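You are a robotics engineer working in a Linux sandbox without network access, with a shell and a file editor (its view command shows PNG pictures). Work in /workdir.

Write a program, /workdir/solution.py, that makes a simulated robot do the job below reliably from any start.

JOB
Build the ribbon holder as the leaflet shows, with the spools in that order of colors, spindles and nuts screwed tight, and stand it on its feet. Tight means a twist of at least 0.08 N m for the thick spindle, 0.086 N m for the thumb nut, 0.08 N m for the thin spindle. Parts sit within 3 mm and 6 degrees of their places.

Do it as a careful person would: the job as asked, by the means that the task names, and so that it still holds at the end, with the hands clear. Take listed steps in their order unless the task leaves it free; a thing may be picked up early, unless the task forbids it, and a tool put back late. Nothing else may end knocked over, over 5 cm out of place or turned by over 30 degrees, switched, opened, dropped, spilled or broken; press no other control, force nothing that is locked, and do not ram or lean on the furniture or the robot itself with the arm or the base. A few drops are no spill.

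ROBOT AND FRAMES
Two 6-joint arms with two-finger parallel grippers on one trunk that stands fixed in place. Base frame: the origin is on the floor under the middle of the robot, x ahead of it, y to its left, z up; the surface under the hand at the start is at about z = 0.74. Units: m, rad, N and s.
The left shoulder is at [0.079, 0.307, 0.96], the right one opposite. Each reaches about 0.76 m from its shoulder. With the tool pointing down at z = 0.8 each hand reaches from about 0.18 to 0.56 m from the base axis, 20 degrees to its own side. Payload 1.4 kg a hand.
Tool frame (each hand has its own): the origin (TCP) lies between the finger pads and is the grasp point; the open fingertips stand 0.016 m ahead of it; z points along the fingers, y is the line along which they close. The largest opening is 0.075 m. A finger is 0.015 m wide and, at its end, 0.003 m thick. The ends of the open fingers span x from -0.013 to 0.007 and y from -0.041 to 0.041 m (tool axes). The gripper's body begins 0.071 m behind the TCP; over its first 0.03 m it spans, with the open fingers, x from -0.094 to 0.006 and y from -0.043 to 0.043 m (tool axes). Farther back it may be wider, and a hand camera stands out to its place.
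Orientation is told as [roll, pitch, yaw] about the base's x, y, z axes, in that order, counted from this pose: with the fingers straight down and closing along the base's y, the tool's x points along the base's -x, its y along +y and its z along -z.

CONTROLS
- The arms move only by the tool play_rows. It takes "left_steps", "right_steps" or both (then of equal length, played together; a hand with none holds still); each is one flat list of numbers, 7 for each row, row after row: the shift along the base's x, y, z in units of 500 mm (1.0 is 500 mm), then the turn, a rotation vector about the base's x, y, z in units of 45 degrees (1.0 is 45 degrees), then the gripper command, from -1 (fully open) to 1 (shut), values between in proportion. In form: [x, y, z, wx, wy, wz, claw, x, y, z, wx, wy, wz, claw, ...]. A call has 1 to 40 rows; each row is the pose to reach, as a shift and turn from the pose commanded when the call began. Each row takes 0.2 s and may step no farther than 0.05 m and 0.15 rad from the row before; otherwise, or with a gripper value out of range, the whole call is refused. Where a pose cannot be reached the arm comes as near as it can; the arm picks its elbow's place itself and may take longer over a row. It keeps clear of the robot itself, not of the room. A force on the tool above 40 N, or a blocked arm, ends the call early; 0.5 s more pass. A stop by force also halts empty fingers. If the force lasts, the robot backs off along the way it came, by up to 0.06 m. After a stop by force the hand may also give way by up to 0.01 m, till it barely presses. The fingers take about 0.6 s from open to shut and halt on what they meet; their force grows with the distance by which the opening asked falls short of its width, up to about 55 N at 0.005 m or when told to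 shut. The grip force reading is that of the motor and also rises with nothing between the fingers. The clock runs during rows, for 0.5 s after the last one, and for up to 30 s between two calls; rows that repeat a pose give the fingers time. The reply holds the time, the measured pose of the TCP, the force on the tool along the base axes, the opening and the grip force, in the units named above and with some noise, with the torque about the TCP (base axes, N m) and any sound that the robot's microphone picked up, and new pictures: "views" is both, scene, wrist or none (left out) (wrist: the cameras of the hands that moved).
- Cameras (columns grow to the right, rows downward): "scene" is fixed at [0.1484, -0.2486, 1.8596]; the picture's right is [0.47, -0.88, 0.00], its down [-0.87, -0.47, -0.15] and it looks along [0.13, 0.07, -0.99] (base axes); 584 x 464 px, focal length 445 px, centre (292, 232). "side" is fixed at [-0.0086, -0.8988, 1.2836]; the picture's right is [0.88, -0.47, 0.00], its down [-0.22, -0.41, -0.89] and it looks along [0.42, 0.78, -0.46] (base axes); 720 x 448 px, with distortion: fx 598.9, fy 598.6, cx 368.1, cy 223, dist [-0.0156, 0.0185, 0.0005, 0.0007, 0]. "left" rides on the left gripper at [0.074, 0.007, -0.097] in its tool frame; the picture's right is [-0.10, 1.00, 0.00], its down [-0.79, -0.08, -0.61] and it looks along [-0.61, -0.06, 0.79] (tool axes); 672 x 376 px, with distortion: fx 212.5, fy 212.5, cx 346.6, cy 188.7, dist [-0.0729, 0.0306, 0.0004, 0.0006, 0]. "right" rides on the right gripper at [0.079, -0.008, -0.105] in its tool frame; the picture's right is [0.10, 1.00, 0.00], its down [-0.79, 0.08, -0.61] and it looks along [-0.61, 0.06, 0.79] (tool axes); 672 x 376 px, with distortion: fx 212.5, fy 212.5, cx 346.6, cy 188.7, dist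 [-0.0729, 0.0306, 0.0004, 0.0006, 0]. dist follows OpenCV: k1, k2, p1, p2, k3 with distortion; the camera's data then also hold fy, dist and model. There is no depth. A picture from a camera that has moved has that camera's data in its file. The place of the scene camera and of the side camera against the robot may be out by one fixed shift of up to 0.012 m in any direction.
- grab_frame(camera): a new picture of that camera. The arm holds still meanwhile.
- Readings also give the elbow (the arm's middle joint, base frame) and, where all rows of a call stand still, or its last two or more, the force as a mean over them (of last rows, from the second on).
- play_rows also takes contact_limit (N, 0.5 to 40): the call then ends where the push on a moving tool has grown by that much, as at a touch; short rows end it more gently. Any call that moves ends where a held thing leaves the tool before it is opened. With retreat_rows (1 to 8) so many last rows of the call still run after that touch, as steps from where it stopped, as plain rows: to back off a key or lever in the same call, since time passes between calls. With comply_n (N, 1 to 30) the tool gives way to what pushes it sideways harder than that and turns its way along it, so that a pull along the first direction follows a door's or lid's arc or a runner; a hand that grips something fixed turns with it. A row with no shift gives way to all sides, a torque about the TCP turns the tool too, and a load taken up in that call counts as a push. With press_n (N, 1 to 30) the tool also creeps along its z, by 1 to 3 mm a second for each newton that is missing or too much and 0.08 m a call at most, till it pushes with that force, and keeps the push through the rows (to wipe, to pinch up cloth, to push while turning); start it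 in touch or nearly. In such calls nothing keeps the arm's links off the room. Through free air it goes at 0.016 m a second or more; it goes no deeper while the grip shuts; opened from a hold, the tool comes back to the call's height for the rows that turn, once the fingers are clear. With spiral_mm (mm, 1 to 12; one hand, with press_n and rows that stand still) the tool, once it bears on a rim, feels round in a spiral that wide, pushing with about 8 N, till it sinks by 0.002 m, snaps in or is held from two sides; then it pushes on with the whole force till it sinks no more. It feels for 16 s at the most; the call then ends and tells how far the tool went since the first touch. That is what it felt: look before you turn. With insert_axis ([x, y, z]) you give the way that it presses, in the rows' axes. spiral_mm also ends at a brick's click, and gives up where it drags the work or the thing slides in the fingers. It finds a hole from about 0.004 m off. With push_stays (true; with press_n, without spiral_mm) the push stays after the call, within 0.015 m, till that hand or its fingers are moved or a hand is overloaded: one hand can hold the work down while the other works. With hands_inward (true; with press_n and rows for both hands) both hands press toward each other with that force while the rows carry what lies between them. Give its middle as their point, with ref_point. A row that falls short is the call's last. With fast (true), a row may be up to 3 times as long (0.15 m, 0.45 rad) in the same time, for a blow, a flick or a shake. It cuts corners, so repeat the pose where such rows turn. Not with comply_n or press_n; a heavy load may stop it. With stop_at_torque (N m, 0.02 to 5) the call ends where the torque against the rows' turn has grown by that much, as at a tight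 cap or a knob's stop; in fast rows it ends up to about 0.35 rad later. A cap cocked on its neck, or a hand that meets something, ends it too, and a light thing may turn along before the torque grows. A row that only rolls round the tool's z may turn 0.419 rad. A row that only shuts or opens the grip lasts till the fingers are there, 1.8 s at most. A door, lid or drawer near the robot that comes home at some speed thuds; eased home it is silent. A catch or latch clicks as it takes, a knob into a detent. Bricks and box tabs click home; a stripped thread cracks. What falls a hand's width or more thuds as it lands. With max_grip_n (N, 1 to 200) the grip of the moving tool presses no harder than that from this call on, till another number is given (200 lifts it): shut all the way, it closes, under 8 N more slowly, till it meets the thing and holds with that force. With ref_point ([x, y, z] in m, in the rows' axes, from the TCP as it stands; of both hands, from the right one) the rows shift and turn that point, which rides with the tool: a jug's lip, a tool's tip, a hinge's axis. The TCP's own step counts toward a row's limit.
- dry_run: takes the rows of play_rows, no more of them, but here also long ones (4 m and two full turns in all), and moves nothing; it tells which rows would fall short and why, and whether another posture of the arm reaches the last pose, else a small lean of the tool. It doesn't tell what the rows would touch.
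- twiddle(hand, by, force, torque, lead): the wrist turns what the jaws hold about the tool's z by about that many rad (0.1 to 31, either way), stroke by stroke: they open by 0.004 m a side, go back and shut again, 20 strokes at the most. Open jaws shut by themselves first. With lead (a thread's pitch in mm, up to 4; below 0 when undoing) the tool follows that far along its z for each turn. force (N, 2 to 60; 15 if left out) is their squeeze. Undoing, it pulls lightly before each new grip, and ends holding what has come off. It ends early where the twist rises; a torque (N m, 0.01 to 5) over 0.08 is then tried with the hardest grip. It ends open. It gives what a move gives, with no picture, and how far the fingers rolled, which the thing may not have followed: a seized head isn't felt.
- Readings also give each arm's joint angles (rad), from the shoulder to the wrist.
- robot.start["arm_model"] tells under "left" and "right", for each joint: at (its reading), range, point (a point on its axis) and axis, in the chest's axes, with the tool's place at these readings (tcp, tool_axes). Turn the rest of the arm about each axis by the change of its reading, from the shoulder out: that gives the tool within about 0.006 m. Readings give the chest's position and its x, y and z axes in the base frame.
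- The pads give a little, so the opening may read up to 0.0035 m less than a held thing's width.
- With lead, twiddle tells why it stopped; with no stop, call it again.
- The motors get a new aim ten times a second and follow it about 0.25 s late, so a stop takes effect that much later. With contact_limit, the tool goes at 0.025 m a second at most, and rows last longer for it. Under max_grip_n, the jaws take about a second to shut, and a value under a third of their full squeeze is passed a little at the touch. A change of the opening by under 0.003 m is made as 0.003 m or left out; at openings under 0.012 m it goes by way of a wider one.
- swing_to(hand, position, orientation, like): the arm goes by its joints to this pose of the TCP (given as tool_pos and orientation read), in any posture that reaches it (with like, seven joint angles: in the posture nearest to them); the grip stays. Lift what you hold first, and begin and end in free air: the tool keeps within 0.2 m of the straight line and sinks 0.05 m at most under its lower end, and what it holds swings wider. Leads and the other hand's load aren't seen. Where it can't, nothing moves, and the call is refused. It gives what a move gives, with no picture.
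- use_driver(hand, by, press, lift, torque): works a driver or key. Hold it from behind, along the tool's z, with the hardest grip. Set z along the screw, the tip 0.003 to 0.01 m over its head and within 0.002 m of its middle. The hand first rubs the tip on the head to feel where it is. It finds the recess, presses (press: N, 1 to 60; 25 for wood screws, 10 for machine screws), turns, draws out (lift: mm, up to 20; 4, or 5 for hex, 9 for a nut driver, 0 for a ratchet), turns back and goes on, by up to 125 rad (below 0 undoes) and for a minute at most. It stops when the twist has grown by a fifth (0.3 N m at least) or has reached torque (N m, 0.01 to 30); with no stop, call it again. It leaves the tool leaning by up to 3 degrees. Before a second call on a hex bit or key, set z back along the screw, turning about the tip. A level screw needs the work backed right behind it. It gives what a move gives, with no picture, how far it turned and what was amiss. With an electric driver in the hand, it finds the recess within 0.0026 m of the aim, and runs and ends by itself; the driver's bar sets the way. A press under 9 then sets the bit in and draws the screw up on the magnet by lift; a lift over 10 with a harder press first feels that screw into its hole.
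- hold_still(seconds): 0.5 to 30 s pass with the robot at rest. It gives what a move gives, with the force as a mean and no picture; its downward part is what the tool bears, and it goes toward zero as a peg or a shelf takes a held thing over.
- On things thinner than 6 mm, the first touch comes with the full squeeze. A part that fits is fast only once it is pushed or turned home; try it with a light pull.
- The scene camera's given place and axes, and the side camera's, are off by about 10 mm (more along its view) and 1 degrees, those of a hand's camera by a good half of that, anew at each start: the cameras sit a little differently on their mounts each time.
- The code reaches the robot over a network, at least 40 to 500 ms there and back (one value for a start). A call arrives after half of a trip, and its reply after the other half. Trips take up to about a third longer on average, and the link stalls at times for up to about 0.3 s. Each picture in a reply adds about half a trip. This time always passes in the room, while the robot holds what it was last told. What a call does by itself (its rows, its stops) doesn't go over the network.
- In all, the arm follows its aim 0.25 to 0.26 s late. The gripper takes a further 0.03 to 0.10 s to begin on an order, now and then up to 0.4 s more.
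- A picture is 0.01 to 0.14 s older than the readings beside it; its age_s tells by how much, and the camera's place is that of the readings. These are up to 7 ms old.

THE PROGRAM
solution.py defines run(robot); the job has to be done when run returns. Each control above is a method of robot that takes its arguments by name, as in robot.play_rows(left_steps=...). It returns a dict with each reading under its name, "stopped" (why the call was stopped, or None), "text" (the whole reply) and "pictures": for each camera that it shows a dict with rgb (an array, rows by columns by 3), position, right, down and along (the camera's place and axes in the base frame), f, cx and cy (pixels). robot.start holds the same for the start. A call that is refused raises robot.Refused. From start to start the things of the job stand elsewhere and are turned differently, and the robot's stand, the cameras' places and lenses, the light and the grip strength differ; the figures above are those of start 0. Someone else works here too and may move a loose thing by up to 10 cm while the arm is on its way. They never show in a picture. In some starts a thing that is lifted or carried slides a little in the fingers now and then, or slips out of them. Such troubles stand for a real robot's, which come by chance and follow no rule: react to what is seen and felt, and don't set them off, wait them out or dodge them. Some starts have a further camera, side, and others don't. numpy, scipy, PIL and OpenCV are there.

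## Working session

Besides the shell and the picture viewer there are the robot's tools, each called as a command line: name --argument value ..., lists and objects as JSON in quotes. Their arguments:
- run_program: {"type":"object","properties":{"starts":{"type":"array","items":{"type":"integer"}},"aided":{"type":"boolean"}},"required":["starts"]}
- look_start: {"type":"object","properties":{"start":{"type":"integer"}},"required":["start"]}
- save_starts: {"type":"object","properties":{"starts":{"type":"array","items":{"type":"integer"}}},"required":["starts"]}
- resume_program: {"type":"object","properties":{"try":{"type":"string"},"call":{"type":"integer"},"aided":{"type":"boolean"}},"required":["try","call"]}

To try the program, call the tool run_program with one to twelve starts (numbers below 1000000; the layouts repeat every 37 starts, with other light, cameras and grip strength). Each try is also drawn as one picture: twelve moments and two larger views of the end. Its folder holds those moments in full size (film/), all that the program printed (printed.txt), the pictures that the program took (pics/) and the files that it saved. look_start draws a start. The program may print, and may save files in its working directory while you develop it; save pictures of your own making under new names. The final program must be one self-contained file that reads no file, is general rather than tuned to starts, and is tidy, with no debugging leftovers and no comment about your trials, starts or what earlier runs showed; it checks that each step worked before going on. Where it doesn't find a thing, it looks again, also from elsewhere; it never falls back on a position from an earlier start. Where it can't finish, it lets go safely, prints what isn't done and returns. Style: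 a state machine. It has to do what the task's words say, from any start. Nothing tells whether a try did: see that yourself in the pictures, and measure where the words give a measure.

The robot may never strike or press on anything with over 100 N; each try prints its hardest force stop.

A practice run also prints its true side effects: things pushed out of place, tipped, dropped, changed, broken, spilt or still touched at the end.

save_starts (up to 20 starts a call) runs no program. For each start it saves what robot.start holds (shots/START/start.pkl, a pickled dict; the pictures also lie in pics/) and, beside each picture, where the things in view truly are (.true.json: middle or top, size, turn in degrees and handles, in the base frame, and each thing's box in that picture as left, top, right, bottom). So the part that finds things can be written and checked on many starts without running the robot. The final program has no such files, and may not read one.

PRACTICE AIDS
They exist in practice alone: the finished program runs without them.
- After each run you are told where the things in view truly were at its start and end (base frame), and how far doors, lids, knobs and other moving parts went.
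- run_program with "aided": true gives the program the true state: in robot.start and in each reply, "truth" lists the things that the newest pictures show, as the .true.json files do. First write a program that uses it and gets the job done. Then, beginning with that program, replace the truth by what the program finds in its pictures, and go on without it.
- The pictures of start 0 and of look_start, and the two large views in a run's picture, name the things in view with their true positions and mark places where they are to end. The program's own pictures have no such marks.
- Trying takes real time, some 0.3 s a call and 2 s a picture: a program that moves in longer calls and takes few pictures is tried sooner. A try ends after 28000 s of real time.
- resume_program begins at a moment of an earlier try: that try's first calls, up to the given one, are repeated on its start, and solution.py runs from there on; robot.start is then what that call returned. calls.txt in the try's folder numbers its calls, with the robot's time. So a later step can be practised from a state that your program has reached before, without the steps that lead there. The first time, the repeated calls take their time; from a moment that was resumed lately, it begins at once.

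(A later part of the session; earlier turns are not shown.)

View /tmp/a.png

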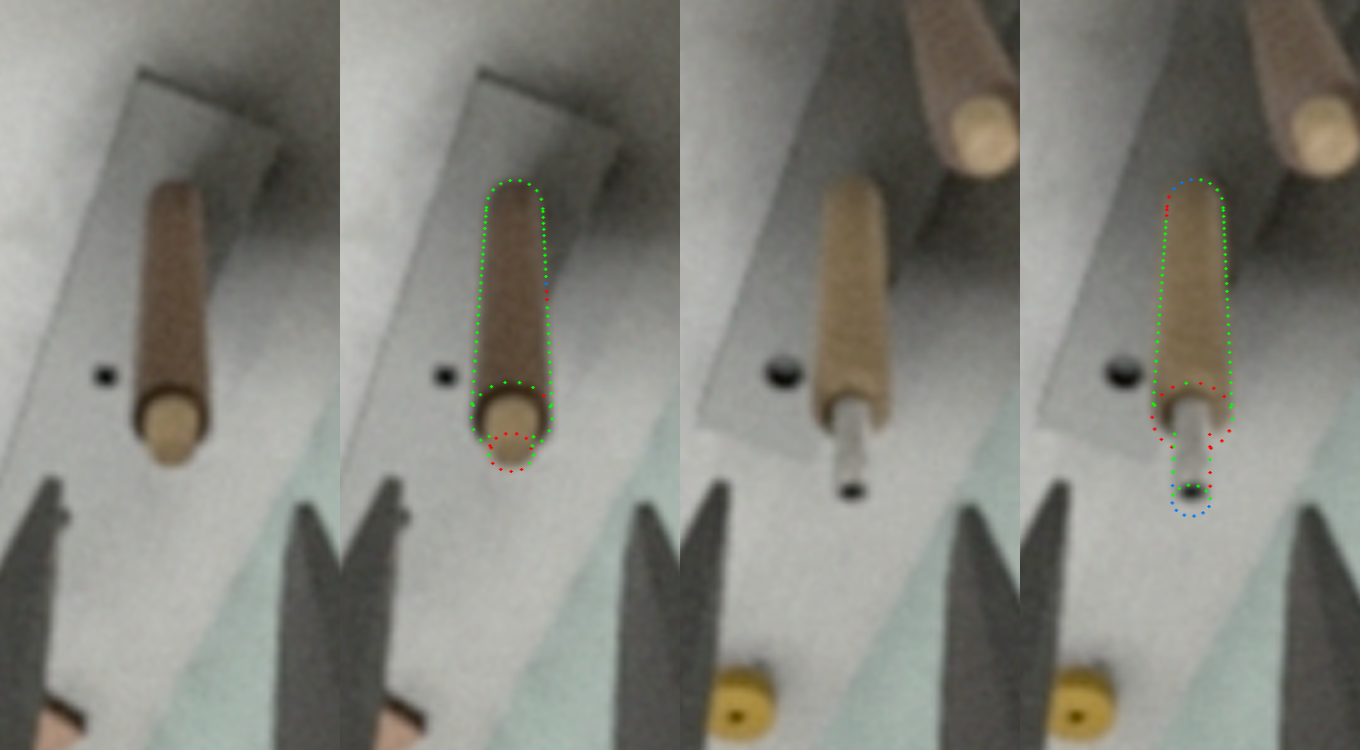

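```bash
cd /workdir && ls -la . src dev && wc -l src/*.py && tail -60 notes.txt
```

```text
.:
total 152
drwxr-xr-x  9 agent agent   4096 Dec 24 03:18 .
drwxr-xr-x 22 root  root    4096 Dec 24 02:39 ..
drwxr-xr-x  2 agent agent   4096 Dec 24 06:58 __pycache__
drwxr-xr-x  2 agent agent   4096 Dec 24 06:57 dev
drwxr-xr-x  2 agent agent   4096 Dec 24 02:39 pics
drwxr-xr-x 52 agent agent   4096 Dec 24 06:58 runs
drwxr-xr-x 39 agent agent   4096 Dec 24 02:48 shots
-rw-r--r--  1 agent agent 115470 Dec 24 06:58 solution.py
drwxr-xr-x  2 agent agent   4096 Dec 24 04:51 src
drwxr-xr-x  3 agent agent   4096 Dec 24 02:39 start0

dev:
total 184
drwxr-xr-x 2 agent agent 4096 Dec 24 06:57 .
drwxr-xr-x 9 agent agent 4096 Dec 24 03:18 ..
-rw-r--r-- 1 agent agent  785 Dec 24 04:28 a.py
-rw-r--r-- 1 agent agent 1340 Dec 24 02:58 an1.py
-rw-r--r-- 1 agent agent 2370 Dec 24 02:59 an2.py
-rw-r--r-- 1 agent agent 2334 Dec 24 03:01 an3.py
-rw-r--r-- 1 agent agent 1963 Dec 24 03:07 an4.py
-rw-r--r-- 1 agent agent 1457 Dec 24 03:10 an5.py
-rw-r--r-- 1 agent agent 1021 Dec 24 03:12 an6.py
-rw-r--r-- 1 agent agent 4210 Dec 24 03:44 ba.py
-rw-r--r-- 1 agent agent 1638 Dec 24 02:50 base0.py
-rw-r--r-- 1 agent agent 2643 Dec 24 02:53 base1.py
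-rw-r--r-- 1 agent agent  745 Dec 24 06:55 calls.py
-rw-r--r-- 1 agent agent  745 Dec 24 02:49 cam.py
-rw-r--r-- 1 agent agent  764 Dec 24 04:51 conv.py
-rw-r--r-- 1 agent agent 5191 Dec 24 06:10 dry.py
-rw-r--r-- 1 agent agent  384 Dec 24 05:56 dry_more.py
-rwxr-xr-x 1 agent agent  237 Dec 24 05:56 dryall.sh
-rw-r--r-- 1 agent agent 1506 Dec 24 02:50 e1.py
-rw-r--r-- 1 agent agent 1975 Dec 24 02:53 e2.py
-rw-r--r-- 1 agent agent 1364 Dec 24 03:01 e3.py
-rw-r--r-- 1 agent agent 1209 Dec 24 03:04 e4.py
-rw-r--r-- 1 agent agent 1562 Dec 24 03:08 e5.py
-rw-r--r-- 1 agent agent  341 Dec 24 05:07 ed.py
-rw-r--r-- 1 agent agent 7609 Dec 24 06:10 harness.py
-rw-r--r-- 1 agent agent 1601 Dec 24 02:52 kin0.py
-rw-r--r-- 1 agent agent  805 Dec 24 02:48 lay.py
-rwxr-xr-x 1 agent agent  153 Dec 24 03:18 mk.sh
-rw-r--r-- 1 agent agent  888 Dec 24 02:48 montage.py
-rw-r--r-- 1 agent agent 2816 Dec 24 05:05 off.py
-rw-r--r-- 1 agent agent   69 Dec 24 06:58 resume.txt
-rw-r--r-- 1 agent agent 3177 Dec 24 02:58 ring0.py
-rw-r--r-- 1 agent agent  893 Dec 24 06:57 sink.py
-rw-r--r-- 1 agent agent  694 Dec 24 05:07 t.py
-rw-r--r-- 1 agent agent  818 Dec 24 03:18 x1.py
-rw-r--r-- 1 agent agent  660 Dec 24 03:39 x2.py
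-rw-r--r-- 1 agent agent  344 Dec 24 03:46 x3.py
-rw-r--r-- 1 agent agent 1664 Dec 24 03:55 x4.py
-rw-r--r-- 1 agent agent  895 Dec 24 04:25 x5.py
-rw-r--r-- 1 agent agent 1095 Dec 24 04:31 x6.py
-rw-r--r-- 1 agent agent   49 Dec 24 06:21 y1.py
-rw-r--r-- 1 agent agent 1742 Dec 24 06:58 y2.py
-rw-r--r-- 1 agent agent  784 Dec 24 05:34 y3.py

src:
total 136
drwxr-xr-x 2 agent agent  4096 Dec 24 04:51 .
drwxr-xr-x 9 agent agent  4096 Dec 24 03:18 ..
-rw-r--r-- 1 agent agent  7187 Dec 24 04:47 p1_geometry.py
-rw-r--r-- 1 agent agent  9223 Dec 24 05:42 p2_arm.py
-rw-r--r-- 1 agent agent  9206 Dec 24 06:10 p3_shapes.py
-rw-r--r-- 1 agent agent 15616 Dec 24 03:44 p4_vision.py
-rw-r--r-- 1 agent agent  5082 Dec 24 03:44 p5_calibration.py
-rw-r--r-- 1 agent agent  7683 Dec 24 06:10 p6_scene.py
-rw-r--r-- 1 agent agent  6596 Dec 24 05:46 p7_survey.py
-rw-r--r-- 1 agent agent  8635 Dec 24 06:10 p8a_planning.py
-rw-r--r-- 1 agent agent  9710 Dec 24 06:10 p8b_eyes.py
-rw-r--r-- 1 agent agent 12842 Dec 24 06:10 p8c_hands.py
-rw-r--r-- 1 agent agent 14339 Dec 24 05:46 p9_job.py
   205 src/p1_geometry.py
   217 src/p2_arm.py
   207 src/p3_shapes.py
   305 src/p4_vision.py
    97 src/p5_calibration.py
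   153 src/p6_scene.py
   128 src/p7_survey.py
   171 src/p8a_planning.py
   185 src/p8b_eyes.py
   264 src/p8c_hands.py
   302 src/p9_job.py
  2234 totaltail: cannot open 'notes.txt' for reading: No such file or directory
```

```bash
cd /workdir && cat src/p1_geometry.py src/p2_arm.py src/p3_shapes.py
```

```text
"""Builds the ribbon holder of the leaflet with two arms and their hand cameras.

The arms' readings are some degrees off, so the program first calibrates each
arm from its own pictures of the spools. Every part is then located again
just before it is handled, measured in the fingers, and checked once it is in
place. The steps of the job are the states of the machine in class Job.
"""

import collections
import functools
import heapq
import itertools
import math

import cv2
import numpy as np
from scipy.spatial import ConvexHull
from scipy.spatial.distance import cdist
from scipy.spatial.transform import Rotation

# ---------------------------------------------------------------------------
# Geometry
# ---------------------------------------------------------------------------

UP = np.array([0.0, 0.0, 1.0])
TOOL_DOWN = np.diag([-1.0, 1.0, -1.0])


class Trouble(Exception):
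    """A step did not come out as it should."""


def unit(vector):
    vector = np.asarray(vector, float)
    return vector / (np.linalg.norm(vector, axis=-1, keepdims=True) + 1e-12)


def span(vector):
    """Length of a vector's horizontal part."""
    return math.hypot(vector[0], vector[1])


def wrap(angle):
    return (angle + math.pi) % (2 * math.pi) - math.pi


def heading(angle):
    return np.array([math.cos(angle), math.sin(angle), 0.0])


def bearing(vector):
    return math.atan2(vector[1], vector[0])


def angle_between(first, second):
    return math.acos(float(np.clip(unit(first) @ unit(second), -1, 1)))


def turn(vector):
    """Rotation matrix of a rotation vector."""
    return cv2.Rodrigues(np.asarray(vector, float))[0]


def turn_vector(matrix):
    return Rotation.from_matrix(matrix).as_rotvec()


def turn_between(first, second):
    """The least rotation that takes one direction to another."""
    return turn(unit(np.cross(first, second)) * angle_between(first, second))


def about(axis, angles):
    """Rotation matrices about a coordinate axis, for an array of angles."""
    angles = np.asarray(angles, float)
    i, j = (axis + 1) % 3, (axis + 2) % 3
    out = np.zeros(angles.shape + (3, 3))
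    out[..., axis, axis] = 1
    out[..., i, i] = out[..., j, j] = np.cos(angles)
    out[..., j, i] = np.sin(angles)
    out[..., i, j] = -out[..., j, i]
    return out


class Pose:
    """A rigid frame: its origin p and its axes, the columns of R."""

    def __init__(self, p=(0, 0, 0), R=None):
        self.p = np.array(p, float)
        self.R = np.eye(3) if R is None else np.array(R, float)

    def __call__(self, points):
        return np.asarray(points, float) @ self.R.T + self.p

    def __matmul__(self, other):
        return Pose(self(other.p), self.R @ other.R)

    def inverse(self):
        return Pose(-self.R.T @ self.p, self.R.T)

    def shifted(self, shift):
        return Pose(self.p + shift, self.R)

    def turned(self, rotation, centre=None):
        centre = self.p if centre is None else centre
        return Pose(centre + rotation @ (self.p - centre), rotation @ self.R)

    def backed(self, distance):
        return self.shifted(-distance * self.axis)

    def toward(self, other, part):
        rotation = turn(part * turn_vector(other.R @ self.R.T))
        return Pose(self.p + part * (other.p - self.p), rotation @ self.R)

    @property
    def axis(self):
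        return self.R[:, 2]

    @property
    def yaw(self):
        return bearing(self.R[:, 0])


# ---------------------------------------------------------------------------
# Kinematics. Joints: base, shoulder, elbow, wrist pitch, wrist yaw, roll.
# ---------------------------------------------------------------------------

ROOT = {"left": np.array([0.06, 0.3, 0.96]), "right": np.array([0.06, -0.3, 0.96])}
SHOULDER_OUT, UPPER_ARM, WRIST_LINK = 0.02, 0.264, 0.074
FOREARM, FOREARM_BEND = math.hypot(0.245, 0.06), math.atan2(0.06, 0.245)
HUB_TO_TCP = np.array([0.044, 0.0, 0.1663])
LOWEST_JOINTS = np.array([-2.2, -1.0, 0.55, -1.48, -1.48, -2.0])
HIGHEST_JOINTS = np.array([2.2, 2.0, 2.7, 1.48, 1.48, 2.0])


def chain(hand, joints):
    """Shoulder, elbow, wrist, hub and TCP, and the tool's axes, for joint vectors."""
    base, shoulder, elbow, wrist, yaw, roll = np.moveaxis(np.asarray(joints, float), -1, 0)
    plane = about(2, base)
    pitch = shoulder + elbow + wrist
    points = [ROOT[hand] + SHOULDER_OUT * plane[..., 0]]
    for length, slope in ((UPPER_ARM, shoulder),
                          (FOREARM, shoulder + elbow - FOREARM_BEND), (WRIST_LINK, pitch)):
        points.append(points[-1] + length * (plane @ about(1, slope))[..., 2])
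    axes = plane @ about(1, pitch - math.pi) @ about(0, -yaw) @ TOOL_DOWN @ about(2, roll)
    points.append(points[-1] + axes @ HUB_TO_TCP)
    return points, axes


def forward(hand, joints):
    points, axes = chain(hand, joints)
    return Pose(points[-1], axes)


def inverse(hand, pose):
    """Joint vector for a tool pose; beyond reach the elbow comes out straight."""
    x, y, z = pose.p - pose.R @ HUB_TO_TCP - ROOT[hand]
    base = math.atan2(y, x)
    axes = about(2, -base) @ pose.R
    yaw = -math.asin(min(1.0, max(-1.0, axes[1, 2])))
    pitch = math.atan2(-axes[0, 2], -axes[2, 2]) + math.pi
    rest = (about(1, pitch - math.pi) @ about(0, -yaw) @ TOOL_DOWN).T @ axes
    out = math.hypot(x, y) - SHOULDER_OUT - WRIST_LINK * math.sin(pitch)
    up = z - WRIST_LINK * math.cos(pitch)
    cosine = (out * out + up * up - UPPER_ARM ** 2 - FOREARM ** 2) / (2 * UPPER_ARM * FOREARM)
    bend = math.acos(min(1.0, max(-1.0, cosine)))
    shoulder = math.atan2(out, up) - math.atan2(
        FOREARM * math.sin(bend), UPPER_ARM + FOREARM * math.cos(bend))
    elbow = bend + FOREARM_BEND
    return np.array([base, shoulder, elbow, pitch - shoulder - elbow, yaw,
                     math.atan2(rest[1, 0], rest[0, 0])])


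def joint_room(joints):
    """How far the joint nearest to an end of its working range is from it."""
    return float(np.min(np.minimum(joints - LOWEST_JOINTS, HIGHEST_JOINTS - joints)))


def gravity_load(joints):
    """Rough torque of the arm's own weight on each joint."""
    points, axes = chain("right", joints)
    plane = about(2, joints[..., 0])
    yaw_axis = (plane @ about(1, joints[..., 1:4].sum(-1)))[..., 0]
    masses = [(mass, (near + far) / 2)
              for mass, near, far in zip((1.2, 1.0, 0.65), points, points[1:])]
    masses.append((0.9, points[3] + 0.035 * axes[..., 2]))
    load = np.zeros(joints.shape)
    for joint, axis in enumerate((plane[..., 1],) * 3 + (yaw_axis,), 1):
        for mass, centre in masses[joint - 1:]:
            lever = centre - points[joint - 1]
            load[..., joint] += 9.81 * mass * (
                lever[..., 0] * axis[..., 1] - lever[..., 1] * axis[..., 0])
    return load


def joint_errors(errors, joints):
    """True minus read joint angles: an offset, sag under load, and play."""
    offset, sag, play = errors
    load = gravity_load(joints + offset)
    return offset + sag * load + play * np.tanh(load / 0.1)


def read_pose(reply, hand):
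    axes = Rotation.from_euler("xyz", reply[hand + "_orientation"]).as_matrix() @ TOOL_DOWN
    return Pose(reply[hand + "_tool_pos"], axes)

# ---------------------------------------------------------------------------
# Arms
# ---------------------------------------------------------------------------

WIDEST = 0.075
# Per joint: the size of a shake that frees it, and how far it trails a steady motion.
FRICTION = np.array([0.007, 0.028, -0.018, 0.016, 0.012, 0.012])
LAG = np.array([0.005, 0.023, 0.014, 0.011, 0.01, 0.01])
RESTING = np.array([0.0, 0.0, 1.5, 1.3, 0.0, 0.0])


class Link:
    """The robot, with its newest readings."""

    def __init__(self, robot):
        self.robot = robot
        self.reply = robot.start

    def call(self, name, **arguments):
        try:
            reply = getattr(self.robot, name)(**arguments)
        except self.robot.Refused as refusal:
            raise Trouble(f"{name} was refused: {refusal}") from refusal
        if "left_tool_pos" in reply:
            self.reply = reply
        return reply


class Arm:
    """One arm: its calibration, and moves to true poses.

    Rows count from the pose last commanded, which the readings don't give;
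    `aim` is the running estimate of it. Friction holds the joints short of
    the aim, so exact moves end in a fading shake that frees them.
    """

    def __init__(self, link, hand):
        self.link, self.hand = link, hand
        self.aim = read_pose(link.reply, hand)
        self.aim_known = False
        self.claw = -1.0
        self.errors = np.zeros((3, 6))
        picture = link.reply["pictures"][hand]
        axes = np.column_stack([picture["right"], picture["down"], picture["along"]])
        camera = Pose(picture["position"], Rotation.from_matrix(axes).as_matrix())
        self.given_mount = self.mount = self.aim.inverse() @ camera
        self.load = self.held = None

    def reading(self, name):
        return np.array(self.link.reply[f"{self.hand}_{name}"])

    @property
    def opening(self):
        return float(self.reading("gripper_width"))

    @property
    def joints(self):
        return inverse(self.hand, read_pose(self.link.reply, self.hand))

    @property
    def aimed_joints(self):
        return inverse(self.hand, self.aim)

    @property
    def pose(self):
        return self.true_pose(self.joints)

    def true_pose(self, joints):
        return forward(self.hand, joints + joint_errors(self.errors, joints))

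    def solve(self, pose):
        """The joint readings at which the tool truly has this pose."""
        true = inverse(self.hand, pose)
        joints = true - self.errors[0]
        for _ in range(2):
            joints = true - joint_errors(self.errors, joints)
        return joints

    def steps(self, poses):
        """The rows, as the robot takes them, that lead through some readings of the pose."""
        steps, turned = [], np.zeros(3)
        for pose in poses:
            shortest = turn_vector(pose.R @ self.aim.R.T)
            turned = min(shortest, shortest - 2 * math.pi * unit(shortest),
                         key=lambda vector: np.linalg.norm(vector - turned))
            steps += [*(pose.p - self.aim.p) / 0.5, *turned / (math.pi / 4), self.claw]
        return {self.hand + "_steps": [float(step) for step in steps]}

    def play(self, rows, **options):
        """Plays joint vectors as one call; returns why it stopped, if it did."""
        poses = [forward(self.hand, joints) for joints in rows]
        reply = self.link.call("play_rows", **self.steps(poses), **options)
        self.aim = poses[-1]
        if reply["stopped"] or "out of reach" in reply["text"]:
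            self.lose_aim()
        return reply["stopped"]

    def is_allowed(self, joints):
        """Asks the robot whether it would take a posture that is near its own body."""
        halfway = forward(self.hand, (0.5 * joints[0], 0.5, 1.5, 1.14, 0, joints[5] / 2))
        steps = self.steps([halfway, forward(self.hand, joints)])
        return "last pose" not in self.link.call("dry_run", **steps)["text"]

    def lose_aim(self):
        self.aim, self.aim_known = read_pose(self.link.reply, self.hand), False

    def playable(self, rows, step=0.048):
        """Whether each row is near enough to the one before it."""
        points, axes = chain(self.hand, rows)
        moved = np.linalg.norm(np.diff(points[-1], axis=0), axis=1)
        traces = np.einsum("nij,nij->n", axes[1:], axes[:-1])
        return moved.max() < step and traces.min() > 1 + 2 * math.cos(0.145)

    def rows_to(self, start, goal, step=0.04):
        """Joint vectors from start to goal, spaced within the limits of a row."""
        for count in itertools.count(1):
            rows = np.linspace(start, goal, count + 1)
            if self.playable(rows, step):
                return list(rows[1:])

    def follow(self, stations, step=0.04):
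        """Goes through free air by way of these joint vectors."""
        rows = []
        for start, goal in zip([self.aimed_joints, *stations], stations):
            rows += self.rows_to(start, goal, step)
        for first in range(0, len(rows), 22):
            stopped = self.play(rows[first:first + 22])
            if stopped:
                raise Trouble(f"the {self.hand} arm was stopped: {stopped}")

    def shake(self, path, fading=10, free=True, **options):
        """Follows joint vectors with a shake that fades out at the last of them.

        Where the hand ends `free` of contact, its readings correct the aim.
        """
        middles = np.array([self.aimed_joints, *path, *[path[-1]] * (fading + 1)])
        sizes = np.array([0, 1.3, *[2.5] * (len(path) - 1), *np.linspace(2.5, 0.8, fading), 0])
        signs = (-1.0) ** np.arange(len(sizes))
        for most in np.arange(2.5, 0, -0.1):
            rows = middles + np.outer(np.minimum(sizes, most) * signs, FRICTION)
            if self.playable(rows):
                break
        rows = rows[1:]
        for first in range(0, len(rows), 40):
            stopped = self.play(rows[first:first + 40], **options)
            if stopped:
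                raise Trouble(f"the {self.hand} arm was stopped: {stopped}")
        if free:
            reached = read_pose(self.link.reply, self.hand)
            trust = np.clip(np.linalg.norm(reached.p - self.aim.p) / 0.005, 0.35, 1.0)
            self.aim = self.aim.toward(reached, trust if self.aim_known else 1.0)
            self.aim_known = True

    def line(self, goal, step):
        """Joint vectors along the straight way from the pose aimed at to another."""
        start = self.true_pose(self.aimed_joints)
        length = max(np.linalg.norm(goal.p - start.p),
                     0.15 * np.linalg.norm(turn_vector(goal.R @ start.R.T)))
        count = max(1, math.ceil(length / step))
        return [self.solve(start.toward(goal, part / count)) for part in range(1, count + 1)]

    def slide(self, goal, step=0.005, **options):
        """Goes straight to a pose, shaking on the way so as to keep to the line."""
        self.shake(self.line(goal, step), **options)

    def settle(self, goal, within=0.0015):
        """Comes to rest at a pose close by, in free air."""
        for _ in range(3):
            self.slide(goal, 0.01)
            if span(self.pose.p - goal.p) < within:
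                return

    def sweep(self, poses, **options):
        """Moves steadily through poses, with each joint led by what it would trail.

        A stop on torque takes its axis from a call's first row, so the way to
        the first pose is then a call of its own.
        """
        rows = np.array([self.solve(pose) for pose in poses])
        led = rows + LAG * np.tanh(np.gradient(rows, axis=0) / 0.002)
        start = self.rows_to(self.aimed_joints, led[0])
        if "stop_at_torque" in options:
            return self.play(start) or self.play([*led[1:], rows[-1]], **options)
        return self.play([*start, *led[1:], rows[-1]], **options)

    def look(self):
        """The picture of the last call, if it took one, or else a new one."""
        pictures = self.link.reply.get("pictures") or {}
        if self.hand not in pictures:
            pictures = self.link.call("grab_frame", camera=self.hand)["pictures"]
        return View(self, pictures[self.hand])

    def set_opening(self, opening, **options):
        self.claw = float(np.clip(1 - 2 * opening / WIDEST, -1, 1))
        self.play([self.aimed_joints], **options)

    def grip(self, thing, force):
        """Shuts the fingers on a thing and checks that it is between them."""
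        self.set_opening(0.0, max_grip_n=force)
        for _ in range(2):
            if self.opening > thing.width + 0.002:
                self.play([self.aimed_joints] * 3)
        if not self.holds(thing):
            raise Trouble(f"the fingers missed the {thing.name}")

    def holds(self, thing):
        return self.claw > 0.99 and thing.width - 0.0045 < self.opening < thing.width + 0.003

    def take_up(self, thing, held):
        self.load, self.held, self.aim_known = thing, held, False

    def let_go(self, room):
        """Opens the fingers by some room on each side of the load."""
        thing, self.load = self.load, None
        thing.pose, self.aim_known = self.pose @ self.held, False
        self.set_opening(thing.width + 2 * room)

# ---------------------------------------------------------------------------
# Shapes of the parts and of the hand
# ---------------------------------------------------------------------------


def circle(radius, height, centre=(0, 0), count=32, brighter=0):
    """Edge samples round a level circle: point, tangent, and whether it is signed.

    `brighter` is 1 where the outside is whiter, -1 the inside, 0 if unknown.
    """
    angles = np.arange(count) * 2 * math.pi / count
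    out = np.column_stack([np.cos(angles), np.sin(angles), np.zeros(count)])
    return np.column_stack([radius * out + (*centre, height),
                            np.cross(UP, out) * (brighter or 1), np.full(count, abs(brighter))])


def segment(start, end, spacing=0.004):
    start, end = np.asarray(start, float), np.asarray(end, float)
    count = max(1, round(np.linalg.norm(end - start) / spacing))
    points = start + (np.arange(count)[:, None] + 0.5) / count * (end - start)
    return np.column_stack([points, np.tile(unit(end - start), (count, 1)), np.zeros(count)])


class Solid:
    """The convex hull of some points, for tests of distance and of sight."""

    def __init__(self, corners):
        self.corners = np.array(corners, float)
        self.hull = ConvexHull(self.corners)
        planes = np.unique(self.hull.equations.round(6), axis=0)
        self.normals, self.offsets = planes[:, :3], planes[:, 3]
        self.middle = self.corners.mean(0)
        self.reach = np.linalg.norm(self.corners - self.middle, axis=1).max()

    @functools.lru_cache(maxsize=64)
    def skin(self, spacing):
        """Points spread over the surface, the corners among them."""
        shares = np.linspace(0, 1, 2 + int(4 * self.reach / spacing))
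        mixes = np.array([(a, b, 1 - a - b) for a in shares for b in shares if a + b < 1.001])
        points = (mixes @ self.corners[self.hull.simplices]).reshape(-1, 3)
        kept = np.unique((points / spacing).round(), axis=0, return_index=True)[1]
        return np.vstack([self.corners, points[kept]])

    def distance(self, points):
        return (points @ self.normals.T + self.offsets).max(-1)

    def hides(self, eye, points, grown):
        """Which lines of sight from the eye pass through the solid."""
        at_eye = self.normals @ eye + self.offsets - grown
        at_point = points @ self.normals.T + self.offsets - grown
        crossing = at_eye / (at_eye - at_point + 1e-12)
        enters = np.where(at_eye > 0, np.where(at_point > 0, 2, crossing), 0).max(-1)
        leaves = np.where((at_eye <= 0) & (at_point > 0), crossing, 1).min(-1)
        return enters < leaves

    def edges(self, eye):
        return np.zeros((0, 7))


def box(low, high):
    return Solid(list(itertools.product(*zip(low, high))))


class Cylinder(Solid):
    """Stands along z; `rims` are the heights at which an end's edge shows."""

    def __init__(self, radius, low, high, centre=(0, 0), rims=()):
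        super().__init__(np.vstack([circle(radius, z, centre, 20)[:, :3] for z in (low, high)]))
        self.radius, self.low, self.high = radius, low, high
        self.centre, self.rims = np.array(centre, float), rims

    def edges(self, eye):
        away = eye[:2] - self.centre
        half = math.acos(min(1.0, self.radius / (span(away) + 1e-9)))
        lines = [circle(self.radius, z, self.centre, 8 + int(1500 * self.radius)) for z in self.rims]
        for side in (-1, 1) if half else ():
            x, y = self.centre + self.radius * heading(bearing(away) + side * half)[:2]
            lines.append(segment((x, y, self.low + 0.002), (x, y, self.high - 0.002)))
        return np.vstack(lines + [super().edges(eye)])


class Plate(Solid):
    """A flat piece with a convex outline, which runs counterclockwise."""

    def __init__(self, outline, low, high):
        super().__init__([(x, y, z) for x, y in outline for z in (low, high)])
        self.outline, self.low, self.high = np.array(outline), low, high

    def edges(self, eye):
        """The outline as the eye sees it."""
        lines = []
        near, far = (self.high, self.low) if eye[2] > self.low else (self.low, self.high)
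        for start, end in zip(self.outline, np.roll(self.outline, -1, axis=0)):
            along, to_eye = end - start, eye[:2] - start
            side_shows = along[0] * to_eye[1] < along[1] * to_eye[0]
            for z in (near, far) if side_shows else (near,):
                lines.append(segment((*start, z), (*end, z), 0.005))
        return np.vstack(lines)


class Thing:
    """Something in the room: solids and face markings in its own frame.

    A part also has the `width` at which it is gripped, and a round one the
    level `tips` down to which the fingers reach along its side.
    """

    def __init__(self, name, solids, marks=(), pose=None):
        self.name, self.solids, self.pose = name, list(solids), pose
        self.marks = np.vstack([np.zeros((0, 7)), *marks])
        self.plain_solids = []

    @property
    def all_solids(self):
        return self.solids + self.plain_solids

    def edges(self, eye):
        """Edge samples that the thing itself doesn't hide from an eye in its frame."""
        edges = np.vstack([self.marks] + [solid.edges(eye) for solid in self.solids])
        for solid in self.solids:
            edges = edges[~solid.hides(eye, edges[:, :3], -0.0005)]
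        for solid in self.plain_solids:
            edges = edges[~solid.hides(eye, edges[:, :3], 0.0015)]
        return edges


TABLE, BOARD = 0.74, 0.749
PANEL, BODY, STUD = 0.012, 0.104, 0.024
HOLE = {"thick": (0.008, -0.04), "thin": (0.008, 0.04), "rail": (-0.03, 0.0)}
ROD_RADIUS = {"thick": 0.011, "thin": 0.007, "rail": 0.007}
ROD_FOOT = {"thick": (0.005, 0.01), "thin": (0.003, 0.01), "rail": (0.004, 0.0105)}
NUT_RADIUS, NUT_HEIGHT = 0.014, 0.016
# Radii of the bore, the inner and outer edge of the coloured ring and the rim; height.
BROAD, NARROW = (0.012, 0.0164, 0.0248, 0.028, 0.033), (0.008, 0.0124, 0.0218, 0.025, 0.02)
# Each ribbon's colour as a share of the spool's white, and its spool's size.
SPOOLS = {
    "pink": ((1.01, 0.73, 0.89), NARROW), "orange": ((0.94, 0.56, 0.29), NARROW),
    "teal": ((0.28, 0.66, 0.71), NARROW), "blue": ((0.29, 0.43, 0.76), NARROW),
    "purple": ((0.49, 0.36, 0.68), NARROW), "red": ((0.75, 0.29, 0.29), BROAD),
    "yellow": ((1.0, 0.9, 0.37), BROAD), "green": ((0.34, 0.58, 0.39), BROAD),
}
NUTS = ("nut 1", "nut 2")
HOLDER = "threaded panel"
LOOSE = (*SPOOLS, *NUTS)


def make_spool(name, size, pose=None):
    """The frame's origin is the middle of the upper face."""
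    _, inner, outer, rim, height = size
    spool = Thing(name, [Solid(Cylinder(rim, -height, 0).corners)],
                  [circle(inner, 0, brighter=-1), circle(outer, 0, brighter=1)], pose)
    spool.size, spool.height = size, height
    spool.width, spool.tips = 2 * rim, max(-0.018, 0.006 - height)
    return spool


def make_nut(name, pose=None):
    """The frame's origin is the middle of the upper face."""
    head = Cylinder(NUT_RADIUS - 0.0002, -0.008, 0, rims=(0,))
    nut = Thing(name, [head, Solid(Cylinder(0.008, -NUT_HEIGHT, -0.008).corners)],
                [circle(0.003, 0, count=12, brighter=1)], pose)
    nut.height, nut.width, nut.tips = NUT_HEIGHT, 2 * NUT_RADIUS, -0.0105
    return nut


def panel_outline():
    """The straight edge, the foot, is at x = -0.045."""
    half = [(-0.045, -0.088)] + [
        (0.02 + 0.025 * math.sin(a), -0.0535 - 0.025 * math.cos(a))
        for a in np.linspace(0.15, math.pi / 2, 6)]
    return half + [(x, -y) for x, y in reversed(half)]


def make_panel(name, pose=None):
    """The frame's origin is the middle of the face with the holes in view."""
    radii = {"thick": 0.0035, "thin": 0.0035, "rail": 0.0042}
    if name == HOLDER:
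        radii.update(thick=0.008, thin=0.006)
    marks = [circle(radius, z, HOLE[hole], 12) for hole, radius in radii.items() for z in (0, -PANEL)]
    panel = Thing(name, [Plate(panel_outline(), -PANEL, 0)], marks, pose)
    panel.width, panel.handles = PANEL, {}
    return panel


def rod_solids(name, centre=(0, 0)):
    """A spindle or the rail, standing on the lower end of its body; the edges are chamfered."""
    shoulder = BODY - 0.0015
    radius, tip = (0.0037, BODY + 0.0095) if name == "rail" else (0.003, BODY + STUD - 0.0007)
    return [Cylinder(ROD_RADIUS[name], 0, shoulder, centre, rims=(0.0005, shoulder)),
            Cylinder(radius, BODY, tip, centre, rims=(tip,))]


def make_rod(name, pose=None):
    radius, length = ROD_FOOT[name]
    rod = Thing(name, rod_solids(name), pose=pose)
    rod.plain_solids.append(Cylinder(radius, -length, -0.002))
    rod.width, rod.tips = 2 * ROD_RADIUS[name], BODY - 0.02
    return rod


# A finger's corners, with y counted outward from its inner face.
FINGER = np.array([(0.007, 0, 0.016), (0.007, 0.003, 0.016), (-0.013, 0, 0.016),
                   (-0.013, 0.003, 0.016), (0.006, 0, -0.071), (0.006, 0.018, -0.06),
                   (-0.09, 0, -0.06), (-0.09, 0.018, -0.06), (-0.09, 0, -0.071)])
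FINGERS = {side: Solid(FINGER * (1, side, 1)) for side in (-1, 1)}
PALM = box((-0.094, -0.045, -0.101), (0.006, 0.045, -0.069))
```

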